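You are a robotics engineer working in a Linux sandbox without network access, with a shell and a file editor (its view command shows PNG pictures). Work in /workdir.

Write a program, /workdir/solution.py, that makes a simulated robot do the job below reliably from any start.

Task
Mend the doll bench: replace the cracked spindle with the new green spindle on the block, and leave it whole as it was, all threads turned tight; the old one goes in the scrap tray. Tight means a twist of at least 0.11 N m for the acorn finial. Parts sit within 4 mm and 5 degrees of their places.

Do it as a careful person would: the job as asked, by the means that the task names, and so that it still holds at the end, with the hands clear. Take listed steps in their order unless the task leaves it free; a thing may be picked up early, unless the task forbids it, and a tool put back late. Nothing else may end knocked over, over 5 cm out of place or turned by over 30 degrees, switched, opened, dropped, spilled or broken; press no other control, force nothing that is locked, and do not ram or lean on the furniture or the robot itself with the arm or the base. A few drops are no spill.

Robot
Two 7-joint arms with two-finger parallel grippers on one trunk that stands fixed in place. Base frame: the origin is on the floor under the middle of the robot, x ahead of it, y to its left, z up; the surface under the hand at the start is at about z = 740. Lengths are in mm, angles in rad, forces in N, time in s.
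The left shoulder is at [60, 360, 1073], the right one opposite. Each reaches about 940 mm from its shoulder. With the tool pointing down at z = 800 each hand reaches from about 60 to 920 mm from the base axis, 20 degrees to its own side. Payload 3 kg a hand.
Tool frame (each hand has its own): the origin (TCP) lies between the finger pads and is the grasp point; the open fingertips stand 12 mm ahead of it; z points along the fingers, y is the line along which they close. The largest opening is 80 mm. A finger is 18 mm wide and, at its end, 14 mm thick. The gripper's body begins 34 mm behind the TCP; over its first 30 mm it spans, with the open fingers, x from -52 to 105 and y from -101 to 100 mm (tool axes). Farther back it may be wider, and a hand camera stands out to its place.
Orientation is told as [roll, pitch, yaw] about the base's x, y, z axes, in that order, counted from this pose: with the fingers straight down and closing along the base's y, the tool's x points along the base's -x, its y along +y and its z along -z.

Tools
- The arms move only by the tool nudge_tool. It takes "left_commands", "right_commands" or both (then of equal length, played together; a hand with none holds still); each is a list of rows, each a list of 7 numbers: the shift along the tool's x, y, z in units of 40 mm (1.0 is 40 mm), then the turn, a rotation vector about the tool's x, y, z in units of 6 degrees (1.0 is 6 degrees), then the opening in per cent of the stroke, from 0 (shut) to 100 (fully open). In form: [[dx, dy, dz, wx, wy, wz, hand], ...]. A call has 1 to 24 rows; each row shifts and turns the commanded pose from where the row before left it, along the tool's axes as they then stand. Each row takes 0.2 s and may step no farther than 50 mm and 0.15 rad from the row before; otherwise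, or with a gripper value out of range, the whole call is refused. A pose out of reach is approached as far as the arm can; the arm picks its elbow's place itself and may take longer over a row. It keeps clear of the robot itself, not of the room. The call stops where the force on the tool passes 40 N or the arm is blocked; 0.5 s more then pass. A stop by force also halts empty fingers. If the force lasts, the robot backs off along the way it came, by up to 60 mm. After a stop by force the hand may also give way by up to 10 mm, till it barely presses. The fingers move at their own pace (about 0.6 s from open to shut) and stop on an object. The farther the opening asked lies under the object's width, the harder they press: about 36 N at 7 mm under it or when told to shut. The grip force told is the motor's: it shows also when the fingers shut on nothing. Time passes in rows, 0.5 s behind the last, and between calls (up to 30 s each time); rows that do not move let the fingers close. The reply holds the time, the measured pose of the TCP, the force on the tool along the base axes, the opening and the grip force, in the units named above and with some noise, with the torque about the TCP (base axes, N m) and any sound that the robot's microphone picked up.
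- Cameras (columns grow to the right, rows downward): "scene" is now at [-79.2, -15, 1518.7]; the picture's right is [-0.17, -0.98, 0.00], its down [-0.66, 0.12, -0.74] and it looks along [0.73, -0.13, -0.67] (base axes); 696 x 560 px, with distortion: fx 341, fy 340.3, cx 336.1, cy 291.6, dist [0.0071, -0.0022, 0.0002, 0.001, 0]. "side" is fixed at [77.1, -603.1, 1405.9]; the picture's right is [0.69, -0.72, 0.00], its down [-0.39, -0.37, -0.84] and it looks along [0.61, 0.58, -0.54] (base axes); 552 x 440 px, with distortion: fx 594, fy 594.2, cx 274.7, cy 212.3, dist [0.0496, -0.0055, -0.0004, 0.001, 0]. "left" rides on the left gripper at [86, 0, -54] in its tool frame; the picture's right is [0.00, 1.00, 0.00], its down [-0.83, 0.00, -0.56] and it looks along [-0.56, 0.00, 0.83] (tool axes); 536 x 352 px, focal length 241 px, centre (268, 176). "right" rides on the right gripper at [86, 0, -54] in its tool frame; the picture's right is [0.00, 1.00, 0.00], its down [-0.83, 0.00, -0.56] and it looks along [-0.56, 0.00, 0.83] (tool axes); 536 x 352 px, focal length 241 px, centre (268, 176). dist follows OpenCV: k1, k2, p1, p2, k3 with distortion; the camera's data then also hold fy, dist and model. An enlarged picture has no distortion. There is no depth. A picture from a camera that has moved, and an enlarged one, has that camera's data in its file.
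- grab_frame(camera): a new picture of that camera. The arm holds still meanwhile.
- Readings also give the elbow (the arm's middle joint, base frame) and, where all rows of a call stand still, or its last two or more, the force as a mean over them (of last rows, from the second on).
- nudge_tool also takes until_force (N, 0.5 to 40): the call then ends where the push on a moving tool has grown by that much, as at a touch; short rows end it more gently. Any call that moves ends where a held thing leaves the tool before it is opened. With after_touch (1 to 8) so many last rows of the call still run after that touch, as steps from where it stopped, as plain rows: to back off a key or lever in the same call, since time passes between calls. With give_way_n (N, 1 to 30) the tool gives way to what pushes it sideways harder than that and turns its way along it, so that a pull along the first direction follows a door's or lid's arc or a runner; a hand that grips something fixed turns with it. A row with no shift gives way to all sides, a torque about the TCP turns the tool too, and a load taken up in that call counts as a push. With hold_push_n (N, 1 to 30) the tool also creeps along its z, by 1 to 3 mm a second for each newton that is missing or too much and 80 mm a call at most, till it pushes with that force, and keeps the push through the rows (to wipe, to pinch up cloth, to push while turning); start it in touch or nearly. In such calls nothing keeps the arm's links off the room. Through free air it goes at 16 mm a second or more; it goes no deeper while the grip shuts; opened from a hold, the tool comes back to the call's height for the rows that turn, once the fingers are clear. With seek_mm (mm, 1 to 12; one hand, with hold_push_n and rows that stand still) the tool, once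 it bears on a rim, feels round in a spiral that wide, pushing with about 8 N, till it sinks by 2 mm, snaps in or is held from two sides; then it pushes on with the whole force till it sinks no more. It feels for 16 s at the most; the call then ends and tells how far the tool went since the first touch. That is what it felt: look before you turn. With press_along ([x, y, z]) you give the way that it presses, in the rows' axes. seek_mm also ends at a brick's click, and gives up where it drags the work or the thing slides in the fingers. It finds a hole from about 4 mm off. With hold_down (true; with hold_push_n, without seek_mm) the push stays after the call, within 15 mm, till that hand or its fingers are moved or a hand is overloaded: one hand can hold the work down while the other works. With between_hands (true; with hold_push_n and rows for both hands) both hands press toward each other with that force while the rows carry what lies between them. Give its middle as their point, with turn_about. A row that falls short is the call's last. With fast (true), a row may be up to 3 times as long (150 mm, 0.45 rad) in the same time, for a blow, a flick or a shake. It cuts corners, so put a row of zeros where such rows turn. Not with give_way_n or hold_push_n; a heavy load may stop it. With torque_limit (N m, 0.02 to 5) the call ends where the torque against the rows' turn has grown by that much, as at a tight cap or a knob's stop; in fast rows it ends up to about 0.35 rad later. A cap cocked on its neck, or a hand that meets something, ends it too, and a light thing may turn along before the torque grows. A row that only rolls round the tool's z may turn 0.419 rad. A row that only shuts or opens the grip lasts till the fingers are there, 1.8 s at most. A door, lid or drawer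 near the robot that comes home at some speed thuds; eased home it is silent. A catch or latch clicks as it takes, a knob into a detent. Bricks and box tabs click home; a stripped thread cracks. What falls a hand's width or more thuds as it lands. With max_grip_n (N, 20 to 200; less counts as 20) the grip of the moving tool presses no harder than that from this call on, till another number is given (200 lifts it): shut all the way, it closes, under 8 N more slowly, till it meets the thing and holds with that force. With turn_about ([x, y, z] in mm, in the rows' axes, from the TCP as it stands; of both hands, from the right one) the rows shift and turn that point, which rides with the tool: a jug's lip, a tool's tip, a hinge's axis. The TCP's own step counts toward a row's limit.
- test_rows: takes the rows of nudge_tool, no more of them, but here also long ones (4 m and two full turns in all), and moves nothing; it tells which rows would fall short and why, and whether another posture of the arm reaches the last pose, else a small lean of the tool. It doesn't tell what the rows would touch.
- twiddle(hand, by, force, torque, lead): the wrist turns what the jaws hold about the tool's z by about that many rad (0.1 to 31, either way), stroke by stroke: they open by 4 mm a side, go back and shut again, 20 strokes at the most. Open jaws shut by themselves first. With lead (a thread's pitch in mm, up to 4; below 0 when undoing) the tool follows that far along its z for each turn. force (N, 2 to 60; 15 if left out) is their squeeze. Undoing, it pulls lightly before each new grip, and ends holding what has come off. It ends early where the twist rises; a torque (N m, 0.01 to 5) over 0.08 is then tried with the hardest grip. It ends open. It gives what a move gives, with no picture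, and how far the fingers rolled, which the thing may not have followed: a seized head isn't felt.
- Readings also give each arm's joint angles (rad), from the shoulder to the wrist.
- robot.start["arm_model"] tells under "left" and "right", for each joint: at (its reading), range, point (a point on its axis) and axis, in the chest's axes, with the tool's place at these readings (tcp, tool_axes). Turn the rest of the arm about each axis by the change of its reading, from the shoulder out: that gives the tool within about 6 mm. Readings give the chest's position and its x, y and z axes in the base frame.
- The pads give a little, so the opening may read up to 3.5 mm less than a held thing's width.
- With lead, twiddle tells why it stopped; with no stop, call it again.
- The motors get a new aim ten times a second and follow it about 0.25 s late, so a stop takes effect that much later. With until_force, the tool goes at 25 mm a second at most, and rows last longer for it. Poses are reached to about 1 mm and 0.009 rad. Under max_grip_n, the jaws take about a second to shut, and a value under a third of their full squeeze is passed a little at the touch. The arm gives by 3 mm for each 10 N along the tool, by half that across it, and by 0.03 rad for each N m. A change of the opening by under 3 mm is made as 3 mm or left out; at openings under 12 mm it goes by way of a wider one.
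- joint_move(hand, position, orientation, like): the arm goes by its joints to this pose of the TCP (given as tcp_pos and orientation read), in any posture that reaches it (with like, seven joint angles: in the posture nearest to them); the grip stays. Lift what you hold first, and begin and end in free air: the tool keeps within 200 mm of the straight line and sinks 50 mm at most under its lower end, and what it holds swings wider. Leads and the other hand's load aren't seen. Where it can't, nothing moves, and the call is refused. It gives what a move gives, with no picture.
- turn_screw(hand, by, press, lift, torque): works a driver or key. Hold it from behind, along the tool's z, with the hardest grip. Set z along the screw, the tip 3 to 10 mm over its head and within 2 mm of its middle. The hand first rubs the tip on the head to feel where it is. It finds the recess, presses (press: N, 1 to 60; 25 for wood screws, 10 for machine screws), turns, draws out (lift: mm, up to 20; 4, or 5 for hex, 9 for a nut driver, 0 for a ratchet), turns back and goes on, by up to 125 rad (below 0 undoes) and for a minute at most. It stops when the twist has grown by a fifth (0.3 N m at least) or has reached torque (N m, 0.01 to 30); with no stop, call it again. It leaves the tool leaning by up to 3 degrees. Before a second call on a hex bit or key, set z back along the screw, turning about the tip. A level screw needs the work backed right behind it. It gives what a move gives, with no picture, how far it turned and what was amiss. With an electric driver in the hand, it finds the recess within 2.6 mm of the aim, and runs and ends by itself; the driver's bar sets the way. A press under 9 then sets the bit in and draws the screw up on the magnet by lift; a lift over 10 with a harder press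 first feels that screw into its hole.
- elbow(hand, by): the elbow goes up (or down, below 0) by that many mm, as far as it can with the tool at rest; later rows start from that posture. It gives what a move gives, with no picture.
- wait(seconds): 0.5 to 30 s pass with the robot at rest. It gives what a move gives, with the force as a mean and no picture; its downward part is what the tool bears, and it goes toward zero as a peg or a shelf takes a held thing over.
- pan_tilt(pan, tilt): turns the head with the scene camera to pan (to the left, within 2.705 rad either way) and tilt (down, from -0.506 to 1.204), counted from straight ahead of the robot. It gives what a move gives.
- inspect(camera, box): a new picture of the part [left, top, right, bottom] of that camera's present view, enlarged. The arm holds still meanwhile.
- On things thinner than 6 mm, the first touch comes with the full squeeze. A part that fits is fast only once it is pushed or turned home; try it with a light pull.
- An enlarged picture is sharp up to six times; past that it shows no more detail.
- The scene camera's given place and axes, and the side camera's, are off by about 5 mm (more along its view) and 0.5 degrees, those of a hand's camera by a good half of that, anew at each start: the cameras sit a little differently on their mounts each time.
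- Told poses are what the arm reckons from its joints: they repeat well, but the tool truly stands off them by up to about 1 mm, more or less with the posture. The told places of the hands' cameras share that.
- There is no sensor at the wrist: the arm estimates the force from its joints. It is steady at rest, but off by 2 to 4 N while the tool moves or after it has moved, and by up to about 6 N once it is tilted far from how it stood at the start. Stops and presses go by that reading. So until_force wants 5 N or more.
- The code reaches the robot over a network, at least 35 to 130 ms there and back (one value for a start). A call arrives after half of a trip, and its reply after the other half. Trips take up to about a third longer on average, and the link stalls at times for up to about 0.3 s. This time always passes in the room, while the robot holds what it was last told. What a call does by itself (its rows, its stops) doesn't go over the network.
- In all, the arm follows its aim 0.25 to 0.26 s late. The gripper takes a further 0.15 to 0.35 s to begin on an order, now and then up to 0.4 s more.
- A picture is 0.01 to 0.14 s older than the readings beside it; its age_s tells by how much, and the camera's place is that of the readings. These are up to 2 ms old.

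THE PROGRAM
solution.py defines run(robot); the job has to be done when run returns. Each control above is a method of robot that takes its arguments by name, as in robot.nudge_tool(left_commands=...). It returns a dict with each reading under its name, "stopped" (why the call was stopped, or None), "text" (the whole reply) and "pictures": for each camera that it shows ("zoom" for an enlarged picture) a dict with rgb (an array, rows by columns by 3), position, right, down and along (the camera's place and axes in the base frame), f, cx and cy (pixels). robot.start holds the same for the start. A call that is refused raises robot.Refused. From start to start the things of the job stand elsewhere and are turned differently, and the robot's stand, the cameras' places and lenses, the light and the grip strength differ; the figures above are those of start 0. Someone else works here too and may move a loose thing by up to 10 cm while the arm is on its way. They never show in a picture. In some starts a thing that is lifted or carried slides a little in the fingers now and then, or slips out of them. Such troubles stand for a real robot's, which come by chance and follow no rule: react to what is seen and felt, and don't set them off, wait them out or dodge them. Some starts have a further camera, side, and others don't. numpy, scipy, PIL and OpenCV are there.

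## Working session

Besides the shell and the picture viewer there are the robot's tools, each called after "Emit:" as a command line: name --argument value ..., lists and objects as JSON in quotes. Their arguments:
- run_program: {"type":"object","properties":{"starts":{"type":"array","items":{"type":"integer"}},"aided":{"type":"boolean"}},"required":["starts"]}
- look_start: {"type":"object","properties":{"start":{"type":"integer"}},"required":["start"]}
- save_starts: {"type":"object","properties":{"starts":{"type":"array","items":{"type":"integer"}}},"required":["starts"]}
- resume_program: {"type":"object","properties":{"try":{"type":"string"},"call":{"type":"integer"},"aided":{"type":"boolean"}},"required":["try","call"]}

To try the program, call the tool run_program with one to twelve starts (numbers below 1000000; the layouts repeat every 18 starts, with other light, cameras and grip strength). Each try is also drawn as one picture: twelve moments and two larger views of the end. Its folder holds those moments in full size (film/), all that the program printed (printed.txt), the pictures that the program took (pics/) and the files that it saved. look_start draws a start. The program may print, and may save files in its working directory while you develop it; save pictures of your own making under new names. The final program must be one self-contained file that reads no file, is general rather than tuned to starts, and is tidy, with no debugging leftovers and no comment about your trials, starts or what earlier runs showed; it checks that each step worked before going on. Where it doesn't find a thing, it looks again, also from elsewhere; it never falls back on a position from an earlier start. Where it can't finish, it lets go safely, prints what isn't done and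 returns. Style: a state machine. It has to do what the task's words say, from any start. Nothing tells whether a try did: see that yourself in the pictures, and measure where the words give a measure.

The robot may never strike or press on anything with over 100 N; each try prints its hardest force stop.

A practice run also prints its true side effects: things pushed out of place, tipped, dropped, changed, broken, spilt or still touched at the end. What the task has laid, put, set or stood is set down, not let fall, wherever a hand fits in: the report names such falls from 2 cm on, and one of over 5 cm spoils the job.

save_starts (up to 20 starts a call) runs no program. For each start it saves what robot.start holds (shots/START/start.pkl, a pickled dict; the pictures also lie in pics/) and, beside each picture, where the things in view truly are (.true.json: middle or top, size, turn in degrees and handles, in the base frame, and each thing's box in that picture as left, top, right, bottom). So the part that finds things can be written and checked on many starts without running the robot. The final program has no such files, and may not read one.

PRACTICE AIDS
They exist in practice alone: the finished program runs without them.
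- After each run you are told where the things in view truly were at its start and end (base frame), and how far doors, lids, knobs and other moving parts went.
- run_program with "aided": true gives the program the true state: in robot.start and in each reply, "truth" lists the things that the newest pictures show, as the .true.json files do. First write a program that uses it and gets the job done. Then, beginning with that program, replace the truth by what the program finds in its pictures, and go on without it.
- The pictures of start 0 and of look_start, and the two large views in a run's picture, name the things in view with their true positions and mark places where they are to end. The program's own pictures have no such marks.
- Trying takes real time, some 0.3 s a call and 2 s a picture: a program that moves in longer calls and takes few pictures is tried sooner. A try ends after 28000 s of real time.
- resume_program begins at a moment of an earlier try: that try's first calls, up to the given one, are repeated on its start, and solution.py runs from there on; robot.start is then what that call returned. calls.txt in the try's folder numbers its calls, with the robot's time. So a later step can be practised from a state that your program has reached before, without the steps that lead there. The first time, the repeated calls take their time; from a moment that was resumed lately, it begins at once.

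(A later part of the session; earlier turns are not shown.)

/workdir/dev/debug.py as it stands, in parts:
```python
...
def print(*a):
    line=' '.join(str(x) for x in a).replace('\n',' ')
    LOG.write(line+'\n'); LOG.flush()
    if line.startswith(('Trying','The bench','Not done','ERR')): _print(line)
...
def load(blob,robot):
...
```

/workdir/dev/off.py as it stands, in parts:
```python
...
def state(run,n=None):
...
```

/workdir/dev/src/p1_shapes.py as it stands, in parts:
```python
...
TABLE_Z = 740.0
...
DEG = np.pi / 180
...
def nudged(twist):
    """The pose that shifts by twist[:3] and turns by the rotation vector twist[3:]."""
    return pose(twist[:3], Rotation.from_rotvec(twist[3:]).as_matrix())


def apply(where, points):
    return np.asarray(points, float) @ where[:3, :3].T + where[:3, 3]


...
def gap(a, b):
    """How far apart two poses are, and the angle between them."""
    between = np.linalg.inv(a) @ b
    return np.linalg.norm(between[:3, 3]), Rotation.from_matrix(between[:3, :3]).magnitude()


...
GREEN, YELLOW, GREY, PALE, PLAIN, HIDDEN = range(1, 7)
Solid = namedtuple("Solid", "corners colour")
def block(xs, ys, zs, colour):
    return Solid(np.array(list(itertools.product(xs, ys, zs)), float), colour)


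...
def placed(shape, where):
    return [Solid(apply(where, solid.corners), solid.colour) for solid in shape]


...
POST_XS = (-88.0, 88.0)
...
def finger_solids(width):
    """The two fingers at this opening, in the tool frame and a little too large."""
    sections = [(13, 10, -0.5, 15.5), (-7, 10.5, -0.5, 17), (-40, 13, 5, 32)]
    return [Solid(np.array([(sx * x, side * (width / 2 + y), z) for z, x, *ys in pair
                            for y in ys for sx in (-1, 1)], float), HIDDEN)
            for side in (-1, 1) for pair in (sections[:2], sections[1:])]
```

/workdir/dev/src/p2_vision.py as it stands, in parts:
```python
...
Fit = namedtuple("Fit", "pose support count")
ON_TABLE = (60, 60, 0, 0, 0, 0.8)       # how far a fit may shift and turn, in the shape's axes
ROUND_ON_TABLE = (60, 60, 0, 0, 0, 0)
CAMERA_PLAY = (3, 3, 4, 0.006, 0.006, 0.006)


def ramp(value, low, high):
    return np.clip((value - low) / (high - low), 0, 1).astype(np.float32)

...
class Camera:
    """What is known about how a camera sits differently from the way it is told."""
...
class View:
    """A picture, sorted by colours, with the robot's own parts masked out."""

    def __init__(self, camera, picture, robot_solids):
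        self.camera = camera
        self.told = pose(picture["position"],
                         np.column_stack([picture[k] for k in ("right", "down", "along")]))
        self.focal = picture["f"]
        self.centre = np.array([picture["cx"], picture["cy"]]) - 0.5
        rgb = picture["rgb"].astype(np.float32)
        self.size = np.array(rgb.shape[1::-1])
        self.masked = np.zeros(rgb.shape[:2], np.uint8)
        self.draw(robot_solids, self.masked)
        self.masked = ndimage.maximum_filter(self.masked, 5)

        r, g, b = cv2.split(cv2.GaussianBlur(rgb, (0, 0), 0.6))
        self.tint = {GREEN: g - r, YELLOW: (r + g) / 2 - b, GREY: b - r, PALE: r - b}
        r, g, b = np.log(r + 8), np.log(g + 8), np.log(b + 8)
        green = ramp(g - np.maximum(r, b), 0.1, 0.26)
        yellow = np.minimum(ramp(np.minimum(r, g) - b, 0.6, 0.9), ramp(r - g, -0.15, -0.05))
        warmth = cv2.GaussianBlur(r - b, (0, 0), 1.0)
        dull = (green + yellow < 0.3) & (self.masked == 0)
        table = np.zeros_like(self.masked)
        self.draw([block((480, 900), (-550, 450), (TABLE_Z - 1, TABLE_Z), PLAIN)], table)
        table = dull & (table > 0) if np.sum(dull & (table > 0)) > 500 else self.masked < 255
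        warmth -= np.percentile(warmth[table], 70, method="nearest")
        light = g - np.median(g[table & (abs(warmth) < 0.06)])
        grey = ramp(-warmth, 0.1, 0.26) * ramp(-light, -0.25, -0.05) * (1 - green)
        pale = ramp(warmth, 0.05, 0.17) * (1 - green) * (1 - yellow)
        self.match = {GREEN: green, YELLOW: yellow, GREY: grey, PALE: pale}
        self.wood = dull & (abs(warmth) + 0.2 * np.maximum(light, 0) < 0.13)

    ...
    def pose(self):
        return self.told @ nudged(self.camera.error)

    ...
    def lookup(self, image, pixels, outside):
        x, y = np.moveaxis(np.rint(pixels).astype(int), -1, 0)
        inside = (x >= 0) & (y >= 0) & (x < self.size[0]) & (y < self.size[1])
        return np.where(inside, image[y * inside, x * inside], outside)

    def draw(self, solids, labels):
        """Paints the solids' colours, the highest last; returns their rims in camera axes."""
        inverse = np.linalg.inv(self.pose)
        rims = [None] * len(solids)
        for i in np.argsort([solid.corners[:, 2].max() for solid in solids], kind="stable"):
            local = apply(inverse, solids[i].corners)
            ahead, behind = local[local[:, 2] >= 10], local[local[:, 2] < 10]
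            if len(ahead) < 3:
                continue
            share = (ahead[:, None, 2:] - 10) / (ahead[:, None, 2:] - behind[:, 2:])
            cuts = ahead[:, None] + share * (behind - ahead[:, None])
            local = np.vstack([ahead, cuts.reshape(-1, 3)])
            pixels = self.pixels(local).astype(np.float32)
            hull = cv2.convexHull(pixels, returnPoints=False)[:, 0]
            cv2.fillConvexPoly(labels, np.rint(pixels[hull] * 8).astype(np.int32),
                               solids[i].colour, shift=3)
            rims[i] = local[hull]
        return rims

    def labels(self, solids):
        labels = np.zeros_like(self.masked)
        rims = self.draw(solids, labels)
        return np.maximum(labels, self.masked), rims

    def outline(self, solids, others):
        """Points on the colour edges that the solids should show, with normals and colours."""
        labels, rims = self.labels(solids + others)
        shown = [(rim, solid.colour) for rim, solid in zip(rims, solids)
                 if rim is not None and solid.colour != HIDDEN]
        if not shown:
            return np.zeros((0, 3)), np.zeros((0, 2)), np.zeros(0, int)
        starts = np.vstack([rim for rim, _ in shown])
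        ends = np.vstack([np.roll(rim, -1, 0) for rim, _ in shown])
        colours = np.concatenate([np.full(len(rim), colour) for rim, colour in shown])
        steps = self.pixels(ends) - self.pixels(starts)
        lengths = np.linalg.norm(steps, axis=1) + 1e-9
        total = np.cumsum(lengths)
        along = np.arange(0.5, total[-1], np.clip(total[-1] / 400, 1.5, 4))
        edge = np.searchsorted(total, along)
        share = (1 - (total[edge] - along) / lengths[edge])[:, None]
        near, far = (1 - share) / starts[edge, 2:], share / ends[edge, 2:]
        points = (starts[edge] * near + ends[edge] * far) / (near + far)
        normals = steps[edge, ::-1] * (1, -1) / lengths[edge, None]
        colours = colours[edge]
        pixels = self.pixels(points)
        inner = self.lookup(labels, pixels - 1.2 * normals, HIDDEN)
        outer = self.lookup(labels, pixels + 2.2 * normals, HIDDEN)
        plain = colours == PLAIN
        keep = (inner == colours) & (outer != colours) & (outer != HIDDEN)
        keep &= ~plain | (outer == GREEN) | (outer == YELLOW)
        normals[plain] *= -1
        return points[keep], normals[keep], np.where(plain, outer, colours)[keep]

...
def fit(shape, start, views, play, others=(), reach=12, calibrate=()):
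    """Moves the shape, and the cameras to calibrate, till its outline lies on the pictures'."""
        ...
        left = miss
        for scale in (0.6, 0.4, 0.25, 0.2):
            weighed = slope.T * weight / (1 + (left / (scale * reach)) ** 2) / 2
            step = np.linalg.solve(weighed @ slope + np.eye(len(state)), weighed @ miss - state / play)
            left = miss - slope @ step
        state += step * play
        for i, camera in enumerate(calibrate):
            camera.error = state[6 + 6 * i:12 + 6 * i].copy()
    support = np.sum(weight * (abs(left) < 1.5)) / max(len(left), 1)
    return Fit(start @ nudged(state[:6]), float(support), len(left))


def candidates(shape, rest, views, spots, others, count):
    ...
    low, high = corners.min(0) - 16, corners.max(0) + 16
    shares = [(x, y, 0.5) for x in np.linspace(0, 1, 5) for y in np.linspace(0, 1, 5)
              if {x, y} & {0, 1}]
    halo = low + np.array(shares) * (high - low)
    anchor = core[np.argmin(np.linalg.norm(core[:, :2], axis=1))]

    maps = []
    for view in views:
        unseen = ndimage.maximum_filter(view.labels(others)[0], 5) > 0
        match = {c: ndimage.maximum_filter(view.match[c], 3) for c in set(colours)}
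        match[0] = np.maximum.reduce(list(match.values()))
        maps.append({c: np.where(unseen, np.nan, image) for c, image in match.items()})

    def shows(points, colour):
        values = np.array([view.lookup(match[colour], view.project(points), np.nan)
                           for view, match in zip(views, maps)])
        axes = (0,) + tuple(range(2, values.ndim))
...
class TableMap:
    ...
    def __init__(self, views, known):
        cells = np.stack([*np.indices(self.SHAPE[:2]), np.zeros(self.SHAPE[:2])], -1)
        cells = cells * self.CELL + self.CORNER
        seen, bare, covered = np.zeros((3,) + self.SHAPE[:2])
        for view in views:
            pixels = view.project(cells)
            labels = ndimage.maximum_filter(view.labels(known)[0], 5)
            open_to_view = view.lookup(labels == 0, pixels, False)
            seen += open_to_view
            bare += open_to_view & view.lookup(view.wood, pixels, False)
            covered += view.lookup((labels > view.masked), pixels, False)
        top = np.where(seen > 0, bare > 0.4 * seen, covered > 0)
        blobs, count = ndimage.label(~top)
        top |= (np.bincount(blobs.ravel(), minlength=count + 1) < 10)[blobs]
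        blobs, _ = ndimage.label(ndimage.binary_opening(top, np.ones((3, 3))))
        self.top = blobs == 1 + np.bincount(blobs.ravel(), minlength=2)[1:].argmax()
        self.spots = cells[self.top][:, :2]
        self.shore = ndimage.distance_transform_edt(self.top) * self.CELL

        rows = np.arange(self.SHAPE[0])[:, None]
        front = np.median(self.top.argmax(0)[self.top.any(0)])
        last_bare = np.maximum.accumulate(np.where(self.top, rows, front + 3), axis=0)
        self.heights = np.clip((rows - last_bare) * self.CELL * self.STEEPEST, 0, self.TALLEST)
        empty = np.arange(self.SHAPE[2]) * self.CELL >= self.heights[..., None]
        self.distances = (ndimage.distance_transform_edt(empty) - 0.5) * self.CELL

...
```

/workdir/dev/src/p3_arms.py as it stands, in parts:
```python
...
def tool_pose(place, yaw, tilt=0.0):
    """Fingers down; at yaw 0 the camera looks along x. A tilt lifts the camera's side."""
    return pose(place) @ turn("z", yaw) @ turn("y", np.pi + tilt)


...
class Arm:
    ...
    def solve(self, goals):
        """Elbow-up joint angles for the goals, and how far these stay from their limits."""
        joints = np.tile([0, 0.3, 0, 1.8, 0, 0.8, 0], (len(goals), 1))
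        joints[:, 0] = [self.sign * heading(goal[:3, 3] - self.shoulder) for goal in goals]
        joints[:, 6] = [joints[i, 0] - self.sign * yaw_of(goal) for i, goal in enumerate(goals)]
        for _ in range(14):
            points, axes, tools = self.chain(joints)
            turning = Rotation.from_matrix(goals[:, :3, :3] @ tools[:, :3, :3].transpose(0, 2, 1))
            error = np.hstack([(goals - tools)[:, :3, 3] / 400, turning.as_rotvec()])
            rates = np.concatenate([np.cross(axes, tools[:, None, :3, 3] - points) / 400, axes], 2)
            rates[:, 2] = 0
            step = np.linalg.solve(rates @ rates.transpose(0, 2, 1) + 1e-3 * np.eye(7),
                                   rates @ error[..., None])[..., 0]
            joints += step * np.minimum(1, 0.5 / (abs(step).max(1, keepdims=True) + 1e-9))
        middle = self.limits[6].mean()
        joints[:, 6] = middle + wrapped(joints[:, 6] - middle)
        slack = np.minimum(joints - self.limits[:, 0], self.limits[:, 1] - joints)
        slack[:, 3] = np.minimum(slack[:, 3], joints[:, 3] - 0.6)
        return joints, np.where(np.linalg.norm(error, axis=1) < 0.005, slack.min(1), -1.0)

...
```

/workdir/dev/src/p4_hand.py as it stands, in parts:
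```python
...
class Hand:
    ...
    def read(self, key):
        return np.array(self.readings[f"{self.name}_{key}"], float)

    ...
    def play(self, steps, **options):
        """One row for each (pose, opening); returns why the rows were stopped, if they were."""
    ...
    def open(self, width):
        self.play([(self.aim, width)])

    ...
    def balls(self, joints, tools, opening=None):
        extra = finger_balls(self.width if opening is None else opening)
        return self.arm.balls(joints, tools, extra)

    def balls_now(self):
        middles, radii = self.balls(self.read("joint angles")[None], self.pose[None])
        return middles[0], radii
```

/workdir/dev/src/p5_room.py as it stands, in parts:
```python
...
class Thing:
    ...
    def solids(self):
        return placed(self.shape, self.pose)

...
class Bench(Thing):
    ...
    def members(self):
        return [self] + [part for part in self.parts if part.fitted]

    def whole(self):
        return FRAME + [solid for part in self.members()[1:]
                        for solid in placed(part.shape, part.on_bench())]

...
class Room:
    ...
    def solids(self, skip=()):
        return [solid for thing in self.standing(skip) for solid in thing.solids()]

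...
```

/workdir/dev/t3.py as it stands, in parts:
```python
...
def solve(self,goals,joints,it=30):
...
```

View /workdir/pics/show.png

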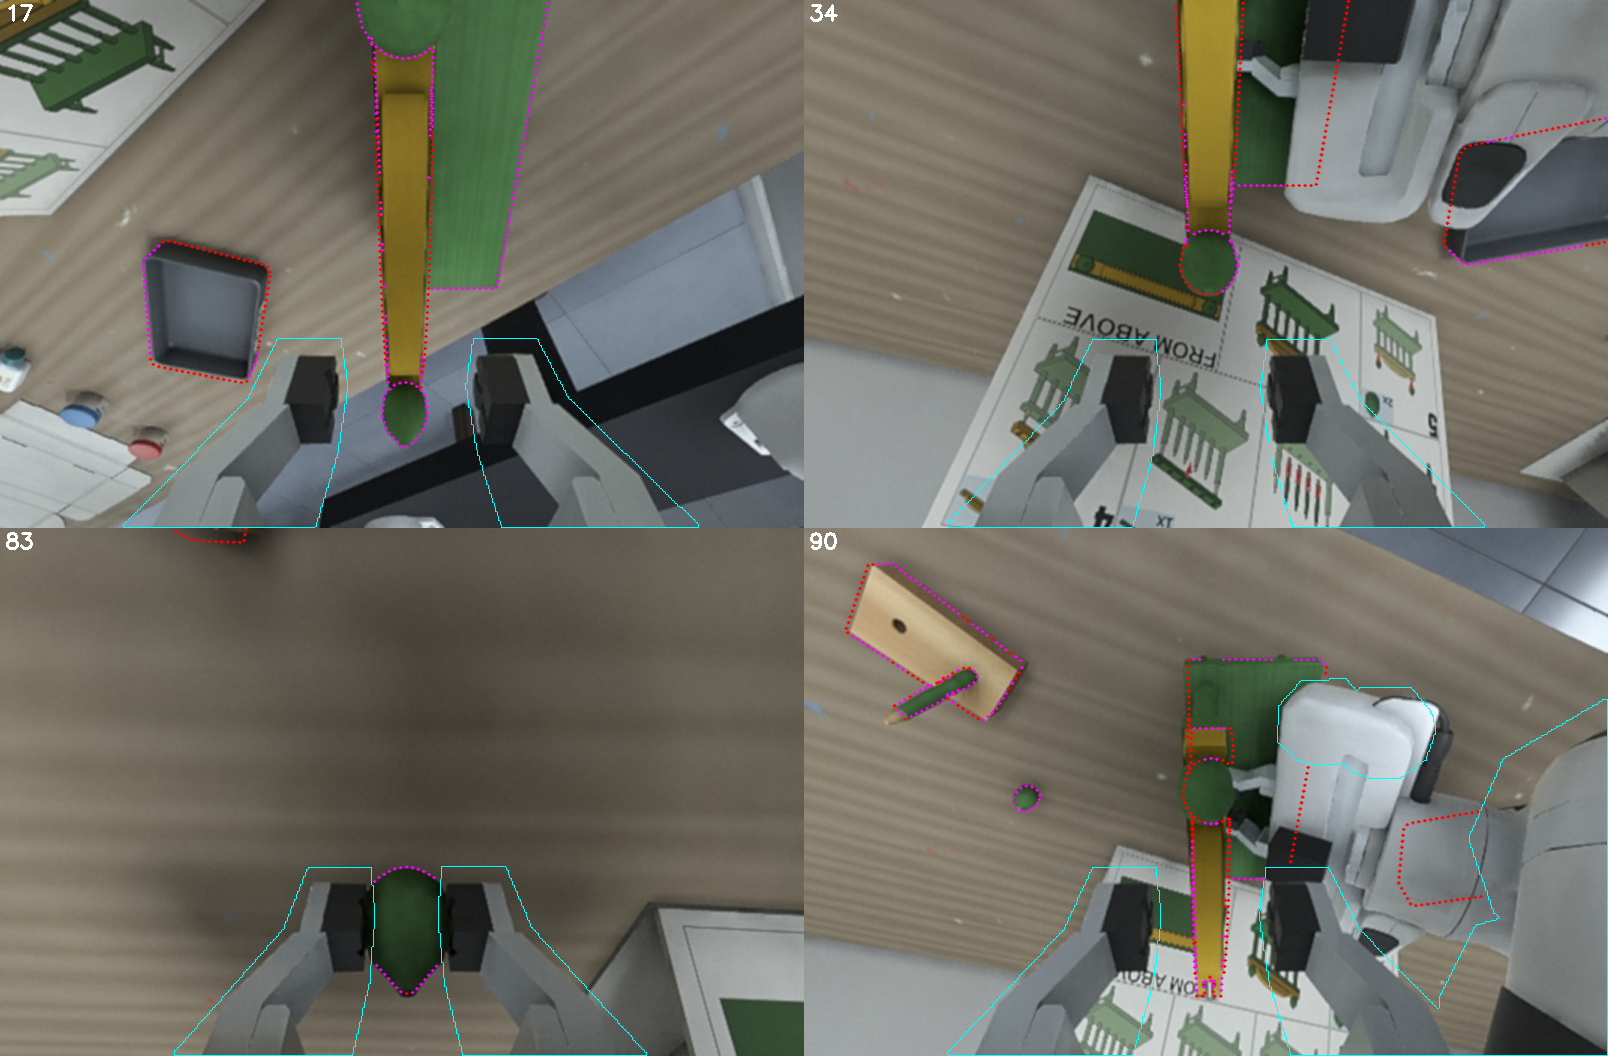

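```bash
cd /workdir; grep -E "^  (32|91|93|96|102|10[5-9]) " runs/019_start0/log.txt | cut -c1-200;  grep -E "^  (3[0-2]|7[0-6]) " runs/019_start8/log.txt | cut -c1-200
cat > dev/t5.py <<'E'
exec(open('/workdir/dev/off.py').read())
for run,n,place in (('019_start0',88,(567,-244.3,956)),('019_start8',None,(608,-263.9,949.6))):
    job=state(run,n); L,R=job.holder,job.worker
    lm,lr=L.balls_now(); print(L.read('joint angles'))
    for yaw in range(-150,150,15):
        g=tool_pose(place,yaw*DEG)[None]; q,s=R.arm.solve(g); m,r=R.balls(q,g); m=m[0]
        D=np.linalg.norm(m[:,None]-lm[None],axis=2)-r[:,None]-lr[None]; i,j=np.unravel_index(D.argmin(),D.shape)
        print(yaw,round(D.min()),i,j,'| fore',round(D[:8].min()),end=' ;; ')
    print()
E
python3 dev/t5.py
```

```text
  32 nudge l t55 n3 [641.7,-190.9,829.3] y-69.8 t-61.2 F[-0.3,-3.6,23.1] Tz0.03 w23.5 g0.1 q[1.12,1.02,-0.52,1.45,2.24,0.7,-2.14]  
  91 nudge r t182 n11 [567.2,-244.6,947.6] y-14.7 t-0.2 F[-1.8,1.6,1.4] Tz0.08 w33.7 g0.1 q[0.28,0.09,-0.06,2.31,0.01,0.74,0.47]  
  93 nudge r t185 n7 [566.6,-244.0,948.3] y55.7 t-0.2 F[-4.2,3.6,2.9] Tz-0.01 w22.7 g35.9 q[0.22,0.09,0.01,2.3,0.0,0.75,-0.75]  
  96 nudge r t190 n8 [566.9,-244.3,955.7] y-77.1 t0.1 F[-2.3,1.5,0.2] Tz-0.04 w30.6 g0.0 q[0.29,0.08,-0.07,2.3,0.01,0.77,1.56]  ['right hand out of reach,approached as far as the arm can: row 7 (row 7
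  102 nudge r t201 n6 [569.8,-244.3,955.8] y-75.6 t0.1 F[-1.4,0.9,0.6] Tz-0.01 w30.6 g0.0 q[0.34,0.08,-0.12,2.29,0.02,0.76,1.53]  ['right hand out of reach,approached as far as the arm can: row 5 (row
  105 nudge r t207 n13 [568.4,-243.9,1015.3] y20.4 t-0.0 F[-0.4,0.9,0.6] Tz-0.01 w33.7 g0.1 q[0.32,-0.01,-0.1,2.23,-0.01,0.92,-0.13]  
  106 view right
  107 nudge r t210 n8 [574.7,-243.5,954.8] y20.4 t-0.0 F[-1.4,0.3,0.4] Tz0.13 w30.6 g0.1 q[0.32,0.1,-0.09,2.27,0.0,0.77,-0.14]  
  108 nudge r t210 n2 [575.6,-242.4,956.4] y20.4 t0.2 F[-1.5,0.4,0.7] Tz0.06 w30.6 g0.1 q[0.31,0.1,-0.09,2.26,0.02,0.78,-0.15]  
  109 nudge r t211 n6 [575.5,-242.2,956.4] y7.4 t0.1 F[-1.3,1.3,-0.2] Tz-0.03 w30.6 g0.0 q[0.32,0.1,-0.1,2.26,0.02,0.78,0.08]  ['right hand out of reach,approached as far as the arm can: row 1 (row 1:
  30 nudge l t51 n5 [680.5,-209.3,830.7] y-70.0 t-59.9 F[3.8,3.5,2.1] Tz-0.32 w24.3 g0.0 q[1.11,1.17,-0.61,1.23,2.17,0.7,-1.93]  
  31 nudge l t53 n3 [682.1,-211.1,829.5] y-70.1 t-61.0 F[1.9,3.5,24.4] Tz-0.28 w24.3 g0.1 q[1.1,1.18,-0.6,1.21,2.19,0.71,-1.95]  
  32 nudge r t54 n4 [771.4,-204.6,1010.6] y19.8 t-0.0 F[0.9,0.5,-0.2] Tz-0.28 w33.9 g0.1 q[0.31,0.64,-0.14,1.31,0.09,1.2,-0.18]  
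  70 nudge r t155 n6 [598.9,-380.7,817.7] y30.1 t-0.9 F[0.3,0.2,-0.6] Tz0.04 w36.6 g0.1 q[0.14,0.42,-0.17,2.26,0.17,0.46,-0.69]  
  71 view right
  72 nudge r t158 n12 [606.7,-262.2,1010.9] y19.1 t0.0 F[0.5,-1.0,1.2] Tz-0.25 w33.6 g0.0 q[0.28,0.09,-0.11,2.12,0.01,0.93,-0.17]  
  73 view right
  74 nudge r t161 n11 [607.6,-263.8,948.8] y-15.1 t-0.2 F[-0.3,-0.7,0.2] Tz0.03 w33.6 g0.1 q[0.3,0.18,-0.13,2.17,0.03,0.78,0.42]  
  75 nudge r t163 n2 [607.9,-263.9,949.6] y-15.0 t-0.3 F[1.2,1.1,1.4] Tz-0.09 w22.8 g34.7 q[0.3,0.18,-0.13,2.17,0.03,0.78,0.42]  
  76 nudge r t164 n7 [608.0,-263.9,949.6] y-10.5 t0.1 F[2.9,-0.6,1.7] Tz-0.03 w22.8 g35.5 q[0.3,0.19,-0.12,2.17,0.03,0.79,0.34]  ['right hand out of reach,approached as far as the arm can: row 1 (row 
[ 1.12  1.02 -0.52  1.45  2.24  0.7  -2.14]
-150 20 8 2 | fore 67 ;; -135 36 23 2 | fore 67 ;; -120 15 23 2 | fore 67 ;; -105 -1 23 2 | fore 67 ;; -90 -7 23 2 | fore 67 ;; -75 0 23 2 | fore 67 ;; -60 16 23 2 | fore 67 ;; -45 37 23 2 | fore 67 ;; -30 19 20 2 | fore 67 ;; -15 6 20 2 | fore 67 ;; 0 1 20 2 | fore 67 ;; 15 6 20 2 | fore 67 ;; 30 20 20 2 | fore 67 ;; 45 39 20 2 | fore 67 ;; 60 51 22 2 | fore 67 ;; 75 47 22 2 | fore 67 ;; 90 45 22 2 | fore 67 ;; 105 47 22 2 | fore 67 ;; 120 51 22 2 | fore 67 ;; 135 38 8 2 | fore 67 ;; 
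[ 1.1   1.18 -0.6   1.21  2.19  0.71 -1.95]
-150 8 9 2 | fore 64 ;; -135 25 9 2 | fore 64 ;; -120 22 23 2 | fore 64 ;; -105 3 23 2 | fore 64 ;; -90 -9 23 2 | fore 64 ;; -75 -9 23 2 | fore 64 ;; -60 3 23 2 | fore 64 ;; -45 22 23 2 | fore 64 ;; -30 25 21 2 | fore 64 ;; -15 8 21 2 | fore 64 ;; 0 -2 21 2 | fore 64 ;; 15 -2 21 2 | fore 64 ;; 30 8 21 2 | fore 64 ;; 45 25 21 2 | fore 64 ;; 60 45 21 2 | fore 64 ;; 75 44 22 2 | fore 64 ;; 90 41 22 2 | fore 64 ;; 105 41 22 2 | fore 64 ;; 120 44 22 2 | fore 64 ;; 135 45 9 2 | fore 64 ;; 
```

View /workdir/runs/019_start0/film.png

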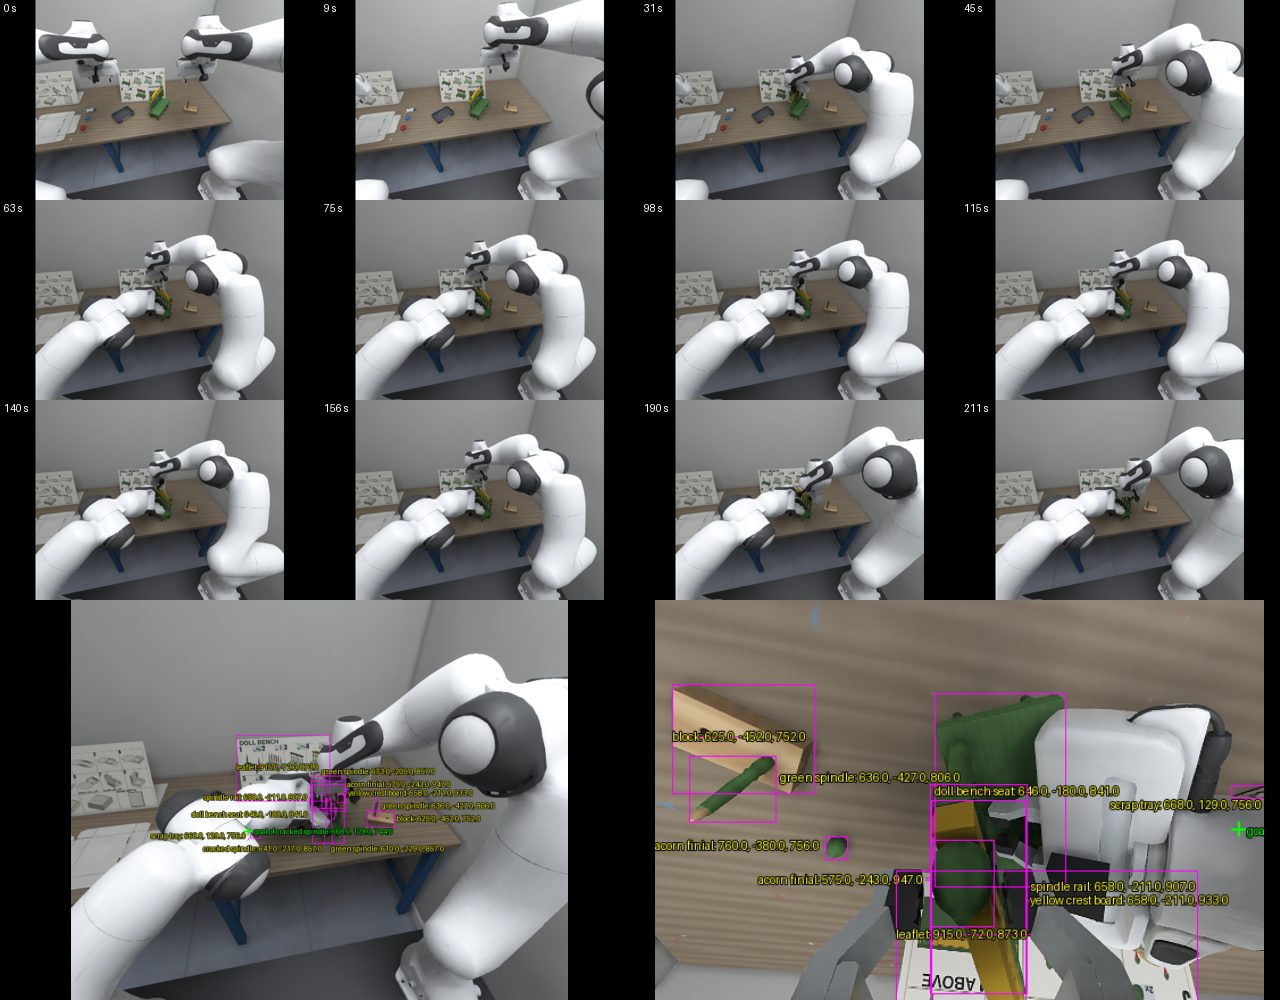

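```bash
cd /workdir; cat > dev/t5.py <<'E'
exec(open('/workdir/dev/off.py').read())
src2=open('/workdir/dev/src/p3_arms.py').read().replace("[0, 0.3, 0, 1.8, 0, 0.8, 0]","[0, 0.3, J3, 1.8, 0, 0.8, 0]")
ns=dict(globals()); exec(src2,ns)
for run,n in (('019_start0',88),('019_start8',None)):
    job=state(run,26 if run=='019_start0' else 25) if False else state(run,n); L,R=job.holder,job.worker; B=job.bench.pose
    for j3 in (0,-0.55):
      ns['J3']=j3
      for tilt in (60,66):
        out=[]
        for u,v in ((0,-27),(0,-62),(-30,-62),(-60,-62),(-80,-62),(60,-62)):
            g=(B@tool_pose((u,v,90),np.pi/2,-tilt*DEG))[None]; q,s=ns['Arm'].solve(L.arm,g); lm,lr=L.balls(q,g); lm=lm[0]; c=[]
            for x in POST_XS:
                gs=np.array([B@tool_pose((x,0,208),y*DEG) for y in range(0,360,15)]); qq,ss=R.arm.solve(gs); m,r=R.balls(qq,gs)
                c.append(round((np.linalg.norm(m[:,:,None]-lm,axis=3)-r[:,None]-lr).min()))
            out.append(f"({u},{v}) s{s[0]:.2f} {c}")
        print(run[4:],j3,tilt,' '.join(out))
E
python3 dev/t5.py; sed -n '/^  100 /,$p' runs/019_start0/log.txt | grep -E 'track|nudge r' | cut -c1-120 | head -12
```

```text
start0 0 60 (0,-27) s0.80 [15, 0] (0,-62) s0.82 [39, 36] (-30,-62) s0.84 [31, 45] (-60,-62) s0.79 [24, 58] (-80,-62) s0.76 [22, 67] (60,-62) s0.65 [48, 22]
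start0 0 66 (0,-27) s0.73 [21, 24] (0,-62) s0.69 [50, 59] (-30,-62) s0.77 [43, 69] (-60,-62) s0.79 [39, 80] (-80,-62) s0.75 [37, 87] (60,-62) s0.53 [70, 44]
start0 -0.55 60 (0,-27) s0.65 [29, -6] (0,-62) s0.63 [45, 28] (-30,-62) s0.68 [39, 38] (-60,-62) s0.71 [30, 50] (-80,-62) s0.67 [25, 60] (60,-62) s0.53 [61, 18]
start0 -0.55 66 (0,-27) s0.51 [34, 15] (0,-62) s0.50 [60, 50] (-30,-62) s0.55 [51, 60] (-60,-62) s0.59 [43, 71] (-80,-62) s0.62 [40, 81] (60,-62) s0.41 [76, 38]
start8 0 60 (0,-27) s0.58 [30, -7] (0,-62) s0.75 [42, 29] (-30,-62) s0.68 [39, 38] (-60,-62) s0.58 [32, 48] (-80,-62) s0.51 [29, 56] (60,-62) s0.78 [54, 20]
start8 0 66 (0,-27) s0.60 [31, 17] (0,-62) s0.76 [56, 54] (-30,-62) s0.69 [48, 62] (-60,-62) s0.59 [42, 72] (-80,-62) s0.52 [41, 80] (60,-62) s0.63 [70, 40]
start8 -0.55 60 (0,-27) s0.58 [40, -9] (0,-62) s0.67 [51, 25] (-30,-62) s0.63 [47, 34] (-60,-62) s0.57 [38, 44] (-80,-62) s0.53 [33, 53] (60,-62) s0.60 [68, 18]
start8 -0.55 66 (0,-27) s0.57 [44, 10] (0,-62) s0.55 [67, 46] (-30,-62) s0.59 [57, 56] (-60,-62) s0.57 [48, 65] (-80,-62) s0.53 [45, 74] (60,-62) s0.45 [81, 37]
    track bench ok=True s0.58 n218 at [ 651.48 -213.27  740.  ] moved [-2.35  0.01  0.  ] 0.41 ERR [-0.29  0.31] -0.05
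  101 nudge r t199 n7 [569.7,-244.5,955.7] y20.3 t-0.3 F[-2.3,0.5,0.3] Tz-0.07 w30.6 g0.1 q[0.28,0.08,-0.06,2.29,0.0,0.7
  102 nudge r t201 n6 [569.8,-244.3,955.8] y-75.6 t0.1 F[-1.4,0.9,0.6] Tz-0.01 w30.6 g0.0 q[0.34,0.08,-0.12,2.29,0.02,0.
  103 nudge r t202 n1 [569.8,-244.2,955.7] y-75.5 t0.1 F[-1.9,1.3,0.7] Tz0.07 w38.5 g0.0 q[0.34,0.08,-0.12,2.29,0.02,0.7
  104 nudge r t204 n7 [569.4,-243.7,1005.8] y-75.6 t-0.1 F[-1.9,-0.2,-1.5] Tz-0.03 w38.5 g0.0 q[0.34,0.0,-0.11,2.24,-0.0
  105 nudge r t207 n13 [568.4,-243.9,1015.3] y20.4 t-0.0 F[-0.4,0.9,0.6] Tz-0.01 w33.7 g0.1 q[0.32,-0.01,-0.1,2.23,-0.01
    track bench ok=True s0.63 n216 at [ 657.49 -211.08  740.  ] moved [-6.4   0.04  0.  ] 0.77 ERR [0.08 0.25] 0.02
  107 nudge r t210 n8 [574.7,-243.5,954.8] y20.4 t-0.0 F[-1.4,0.3,0.4] Tz0.13 w30.6 g0.1 q[0.32,0.1,-0.09,2.27,0.0,0.77,
  108 nudge r t210 n2 [575.6,-242.4,956.4] y20.4 t0.2 F[-1.5,0.4,0.7] Tz0.06 w30.6 g0.1 q[0.31,0.1,-0.09,2.26,0.02,0.78,
  109 nudge r t211 n6 [575.5,-242.2,956.4] y7.4 t0.1 F[-1.3,1.3,-0.2] Tz-0.03 w30.6 g0.0 q[0.32,0.1,-0.1,2.26,0.02,0.78,
```

```bash
cd /workdir; cp -r dev/src dev/src_v1; python3 - <<'E'
import re
p='/workdir/dev/src/p2_vision.py'; s=open(p).read()
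s=s.replace('''    """A picture, sorted by colours, with the robot's own parts masked out."""

    def __init__(self, camera, picture, robot_solids):''','''    """A picture, sorted by colours, with the depth at which the robot's own parts cover it."""

    def __init__(self, camera, picture, fingers, balls):''')
s=s.replace('''        self.masked = np.zeros(rgb.shape[:2], np.uint8)
        self.draw(robot_solids, self.masked)
        self.masked = ndimage.maximum_filter(self.masked, 5)
''','''        self.cover = np.where(self.draw(fingers)[0] > 0, 0, np.inf)
        for middle, radius in balls:
            depth = apply(np.linalg.inv(self.pose), middle)[2] - radius
            inside = self.draw([Solid(middle + radius * BALL_CORNERS, HIDDEN)])[0] > 0
            self.cover[inside] = np.minimum(self.cover[inside], depth)
        self.cover = ndimage.minimum_filter(self.cover, 5)
        self.masked = self.cover < np.inf
''')
s=s.replace('''        dull = (green + yellow < 0.3) & (self.masked == 0)
        table = np.zeros_like(self.masked)
        self.draw([block((480, 900), (-550, 450), (TABLE_Z - 1, TABLE_Z), PLAIN)], table)
        table = dull & (table > 0) if np.sum(dull & (table > 0)) > 500 else self.masked < 255
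''','''        dull = (green + yellow < 0.3) & ~self.masked
        table = dull & (self.draw([WORKTOP])[0] > 0)
        table |= np.sum(table) < 500
''')
s=s.replace('''    def draw(self, solids, labels):
        """Paints the solids' colours, the highest last; returns their rims in camera axes."""
        inverse = np.linalg.inv(self.pose)
''','''    def draw(self, solids):
        """An image of the solids' colours, the highest on top, and their rims in camera axes."""
        inverse = np.linalg.inv(self.pose)
        labels = np.zeros(self.size[::-1], np.uint8)
''')
s=s.replace('''        return rims

    def labels(self, solids):
        labels = np.zeros_like(self.masked)
        rims = self.draw(solids, labels)
        return np.maximum(labels, self.masked), rims
''','''        return labels, rims

    def taken_by(self, solids):
        """The pixels on or next to these solids."""
        return ndimage.maximum_filter(self.draw(solids)[0], 5) > 0
''')
s=s.replace("labels, rims = self.labels(solids + others)","labels, rims = self.draw(solids + others)")
s=s.replace('''        normals[plain] *= -1
''','''        keep &= points[:, 2] < self.lookup(self.cover, pixels, 0)
        normals[plain] *= -1
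''')
s=s.replace("unseen = ndimage.maximum_filter(view.labels(others)[0], 5) > 0","unseen = view.taken_by(others) | view.masked")
s=s.replace('''            labels = ndimage.maximum_filter(view.labels(known)[0], 5)
            open_to_view = view.lookup(labels == 0, pixels, False)
''','''            taken = view.taken_by(known)
            open_to_view = view.lookup(~taken & ~view.masked, pixels, False)
''')
s=s.replace("covered += view.lookup((labels > view.masked), pixels, False)","covered += view.lookup(taken, pixels, False)")
s=s.replace('''CAMERA_PLAY = (3, 3, 4, 0.006, 0.006, 0.006)
''','''CAMERA_PLAY = (3, 3, 4, 0.006, 0.006, 0.006)
WORKTOP = block((480, 900), (-550, 450), (TABLE_Z - 1, TABLE_Z), PLAIN)
BALL_CORNERS = np.array([c for c in itertools.product((-1, 0, 1), repeat=3) if any(c)], float)
BALL_CORNERS *= 1.15 / np.linalg.norm(BALL_CORNERS, axis=1, keepdims=True)
''')
s=s.replace('''    support = np.sum(weight * (abs(left) < 1.5)) / max(len(left), 1)
    return Fit(start @ nudged(state[:6]), float(support), len(left))
''','''    agree = weight * (abs(left) < 1.5)
    leverage = np.column_stack([np.ones(len(left)), abs(slope[:, :6][:, play[:6] > 10])])
    support = np.min(agree @ leverage / (leverage.sum(0) + 1e-9))
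    return Fit(start @ nudged(state[:6]), float(support), len(left))
''')
open(p,'w').write(s)
p='/workdir/dev/src/p3_arms.py'; s=open(p).read()
s=re.sub(r"CAMERA_IN_HAND = .*\nBALL_CORNERS = .*\nBALL_CORNERS .*\n","",s)
open(p,'w').write(s)
E
cat > dev/t6.py <<'E'
exec(open('/workdir/dev/off.py').read())
from types import SimpleNamespace
rng=np.random.default_rng(0)
for run in ('019_start0','019_start8'):
    job=state(run)
    for f in sorted(glob.glob(f'/workdir/runs/{run}/v*.pkl'))[7:]:
        r=pickle.load(open(f,'rb')); p=dict(r['picture']); p['rgb']=cv2.imdecode(p['rgb'],1); n=int(f[-8:-4])
        if r['load'] is not None: continue
        for t,(name,ps,fitted,proud,seat) in zip(job.room.things,r['things']):
            t.pose=ps
            if fitted is not None: t.fitted,t.proud,t.seat=fitted,proud,seat
        cam=Camera(); cam.error=r['error']
        v=View(cam,p,placed(finger_solids(r['width']),r['tool']),list(zip(*job.holder.balls_now())) if n>31 else [])
        B=job.bench.pose; w=job.bench.whole(); o=job.room.solids(job.bench.members())
        a=fit(w,B,[v],ON_TABLE,o,20); bad=[]
        for d in ((20,0,0),(-20,0,0),(34,0,0),(-34,0,0),(60,0,0),(-60,0,0),(0,20,0),(0,-20,0),(90,5,0)):
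            b=fit(w,B@pose(d),[v],ON_TABLE,o,20)
            if gap(b.pose,a.pose)[0]>2: bad.append(round(b.support,2))
        print(n,round(a.support,2),a.count,(np.linalg.inv(B)@a.pose)[:2,3],bad)
E
python3 dev/t6.py
```

```text
15 0.77 468 [-0.01  0.36] [0.44, 0.02, 0.44, 0.44, 0.3, 0.31, 0.2]
17 0.62 272 [ 0.22 -0.29] [0.14, 0.03, 0.03, 0.02, 0.03]
26 0.69 269 [-0.96  0.99] [0.15, 0.09, 0.03, 0.04, 0.03]
28 0.68 270 [ 0.01 -0.09] [0.14, 0.03, 0.03, 0.03, 0.04]
34 0.62 143 [-0.3  -1.17] [0.03, 0.03, 0.02, 0.01, 0.06, 0.12, 0.02]
38 0.62 152 [-0.53 -0.82] [0.04, 0.02, 0.03, 0.05, 0.01, 0.12, 0.0]
42 0.6 149 [-0.58 -1.5 ] [0.03, 0.18, 0.01, 0.02, 0.02, 0.05, 0.0]
46 0.62 150 [-0.22 -1.1 ] [0.04, 0.04, 0.02, 0.03, 0.05, 0.11, 0.0]
50 0.64 150 [-0.6  -0.88] [0.04, 0.19, 0.02, 0.02, 0.02, 0.11, 0.0]
76 0.65 143 [ 0.13 -0.56] [0.03, 0.02, 0.02, 0.02, 0.03, 0.11, 0.0]
88 0.0 0 [-0.  0.] [0.0, 0.0, 0.0, 0.0, 0.0, 0.0, 0.0, 0.0, 0.0]
90 0.76 201 [0.19 1.31] [0.21, 0.02, 0.19, 0.03]
100 0.56 200 [-2.36 -0.  ] [0.23, 0.02, 0.18, 0.08]
106 0.57 197 [-6.4   0.04] [0.31, 0.03, 0.2, 0.01]
15 0.85 477 [0.21 0.2 ] [0.44, 0.43, 0.44, 0.43, 0.35, 0.29, 0.3]
17 0.66 266 [-0.16 -0.17] [0.13, 0.04, 0.02, 0.0, 0.03]
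25 0.72 270 [-0.5  0.6] [0.15, 0.04, 0.03, 0.02, 0.02]
27 0.72 269 [ 0.03 -0.03] [0.15, 0.03, 0.03, 0.03]
33 0.65 146 [-0.44 -1.23] [0.03, 0.04, 0.01, 0.02, 0.67, 0.07, 0.0]
59 0.67 144 [ 0.1  -0.16] [0.69, 0.69, 0.02, 0.04, 0.01, 0.04, 0.7, 0.06, 0.0]
71 1.0 14 [-3.71  0.  ] [0.1, 0.0, 0.05, 0.0, 0.0, 0.83, 0.0, 0.18]
73 0.77 199 [-0.48  1.16] [0.25, 0.02, 0.16, 0.02]
81 0.77 200 [-0.17 -0.07] [0.25, 0.02, 0.22, 0.12]
89 0.82 201 [-0.01 -0.13] [0.22, 0.02, 0.19, 0.06]
97 0.78 200 [-0.24  0.09] [0.24, 0.02, 0.18, 0.03]
105 0.78 203 [ 0.27 -0.18] [0.24, 0.02, 0.19, 0.02]
113 0.78 203 [ 0.03 -0.44] [0.25, 0.02, 0.2, 0.11]
121 0.76 202 [-0.04 -0.13] [0.24, 0.02, 0.2, 0.01]
```

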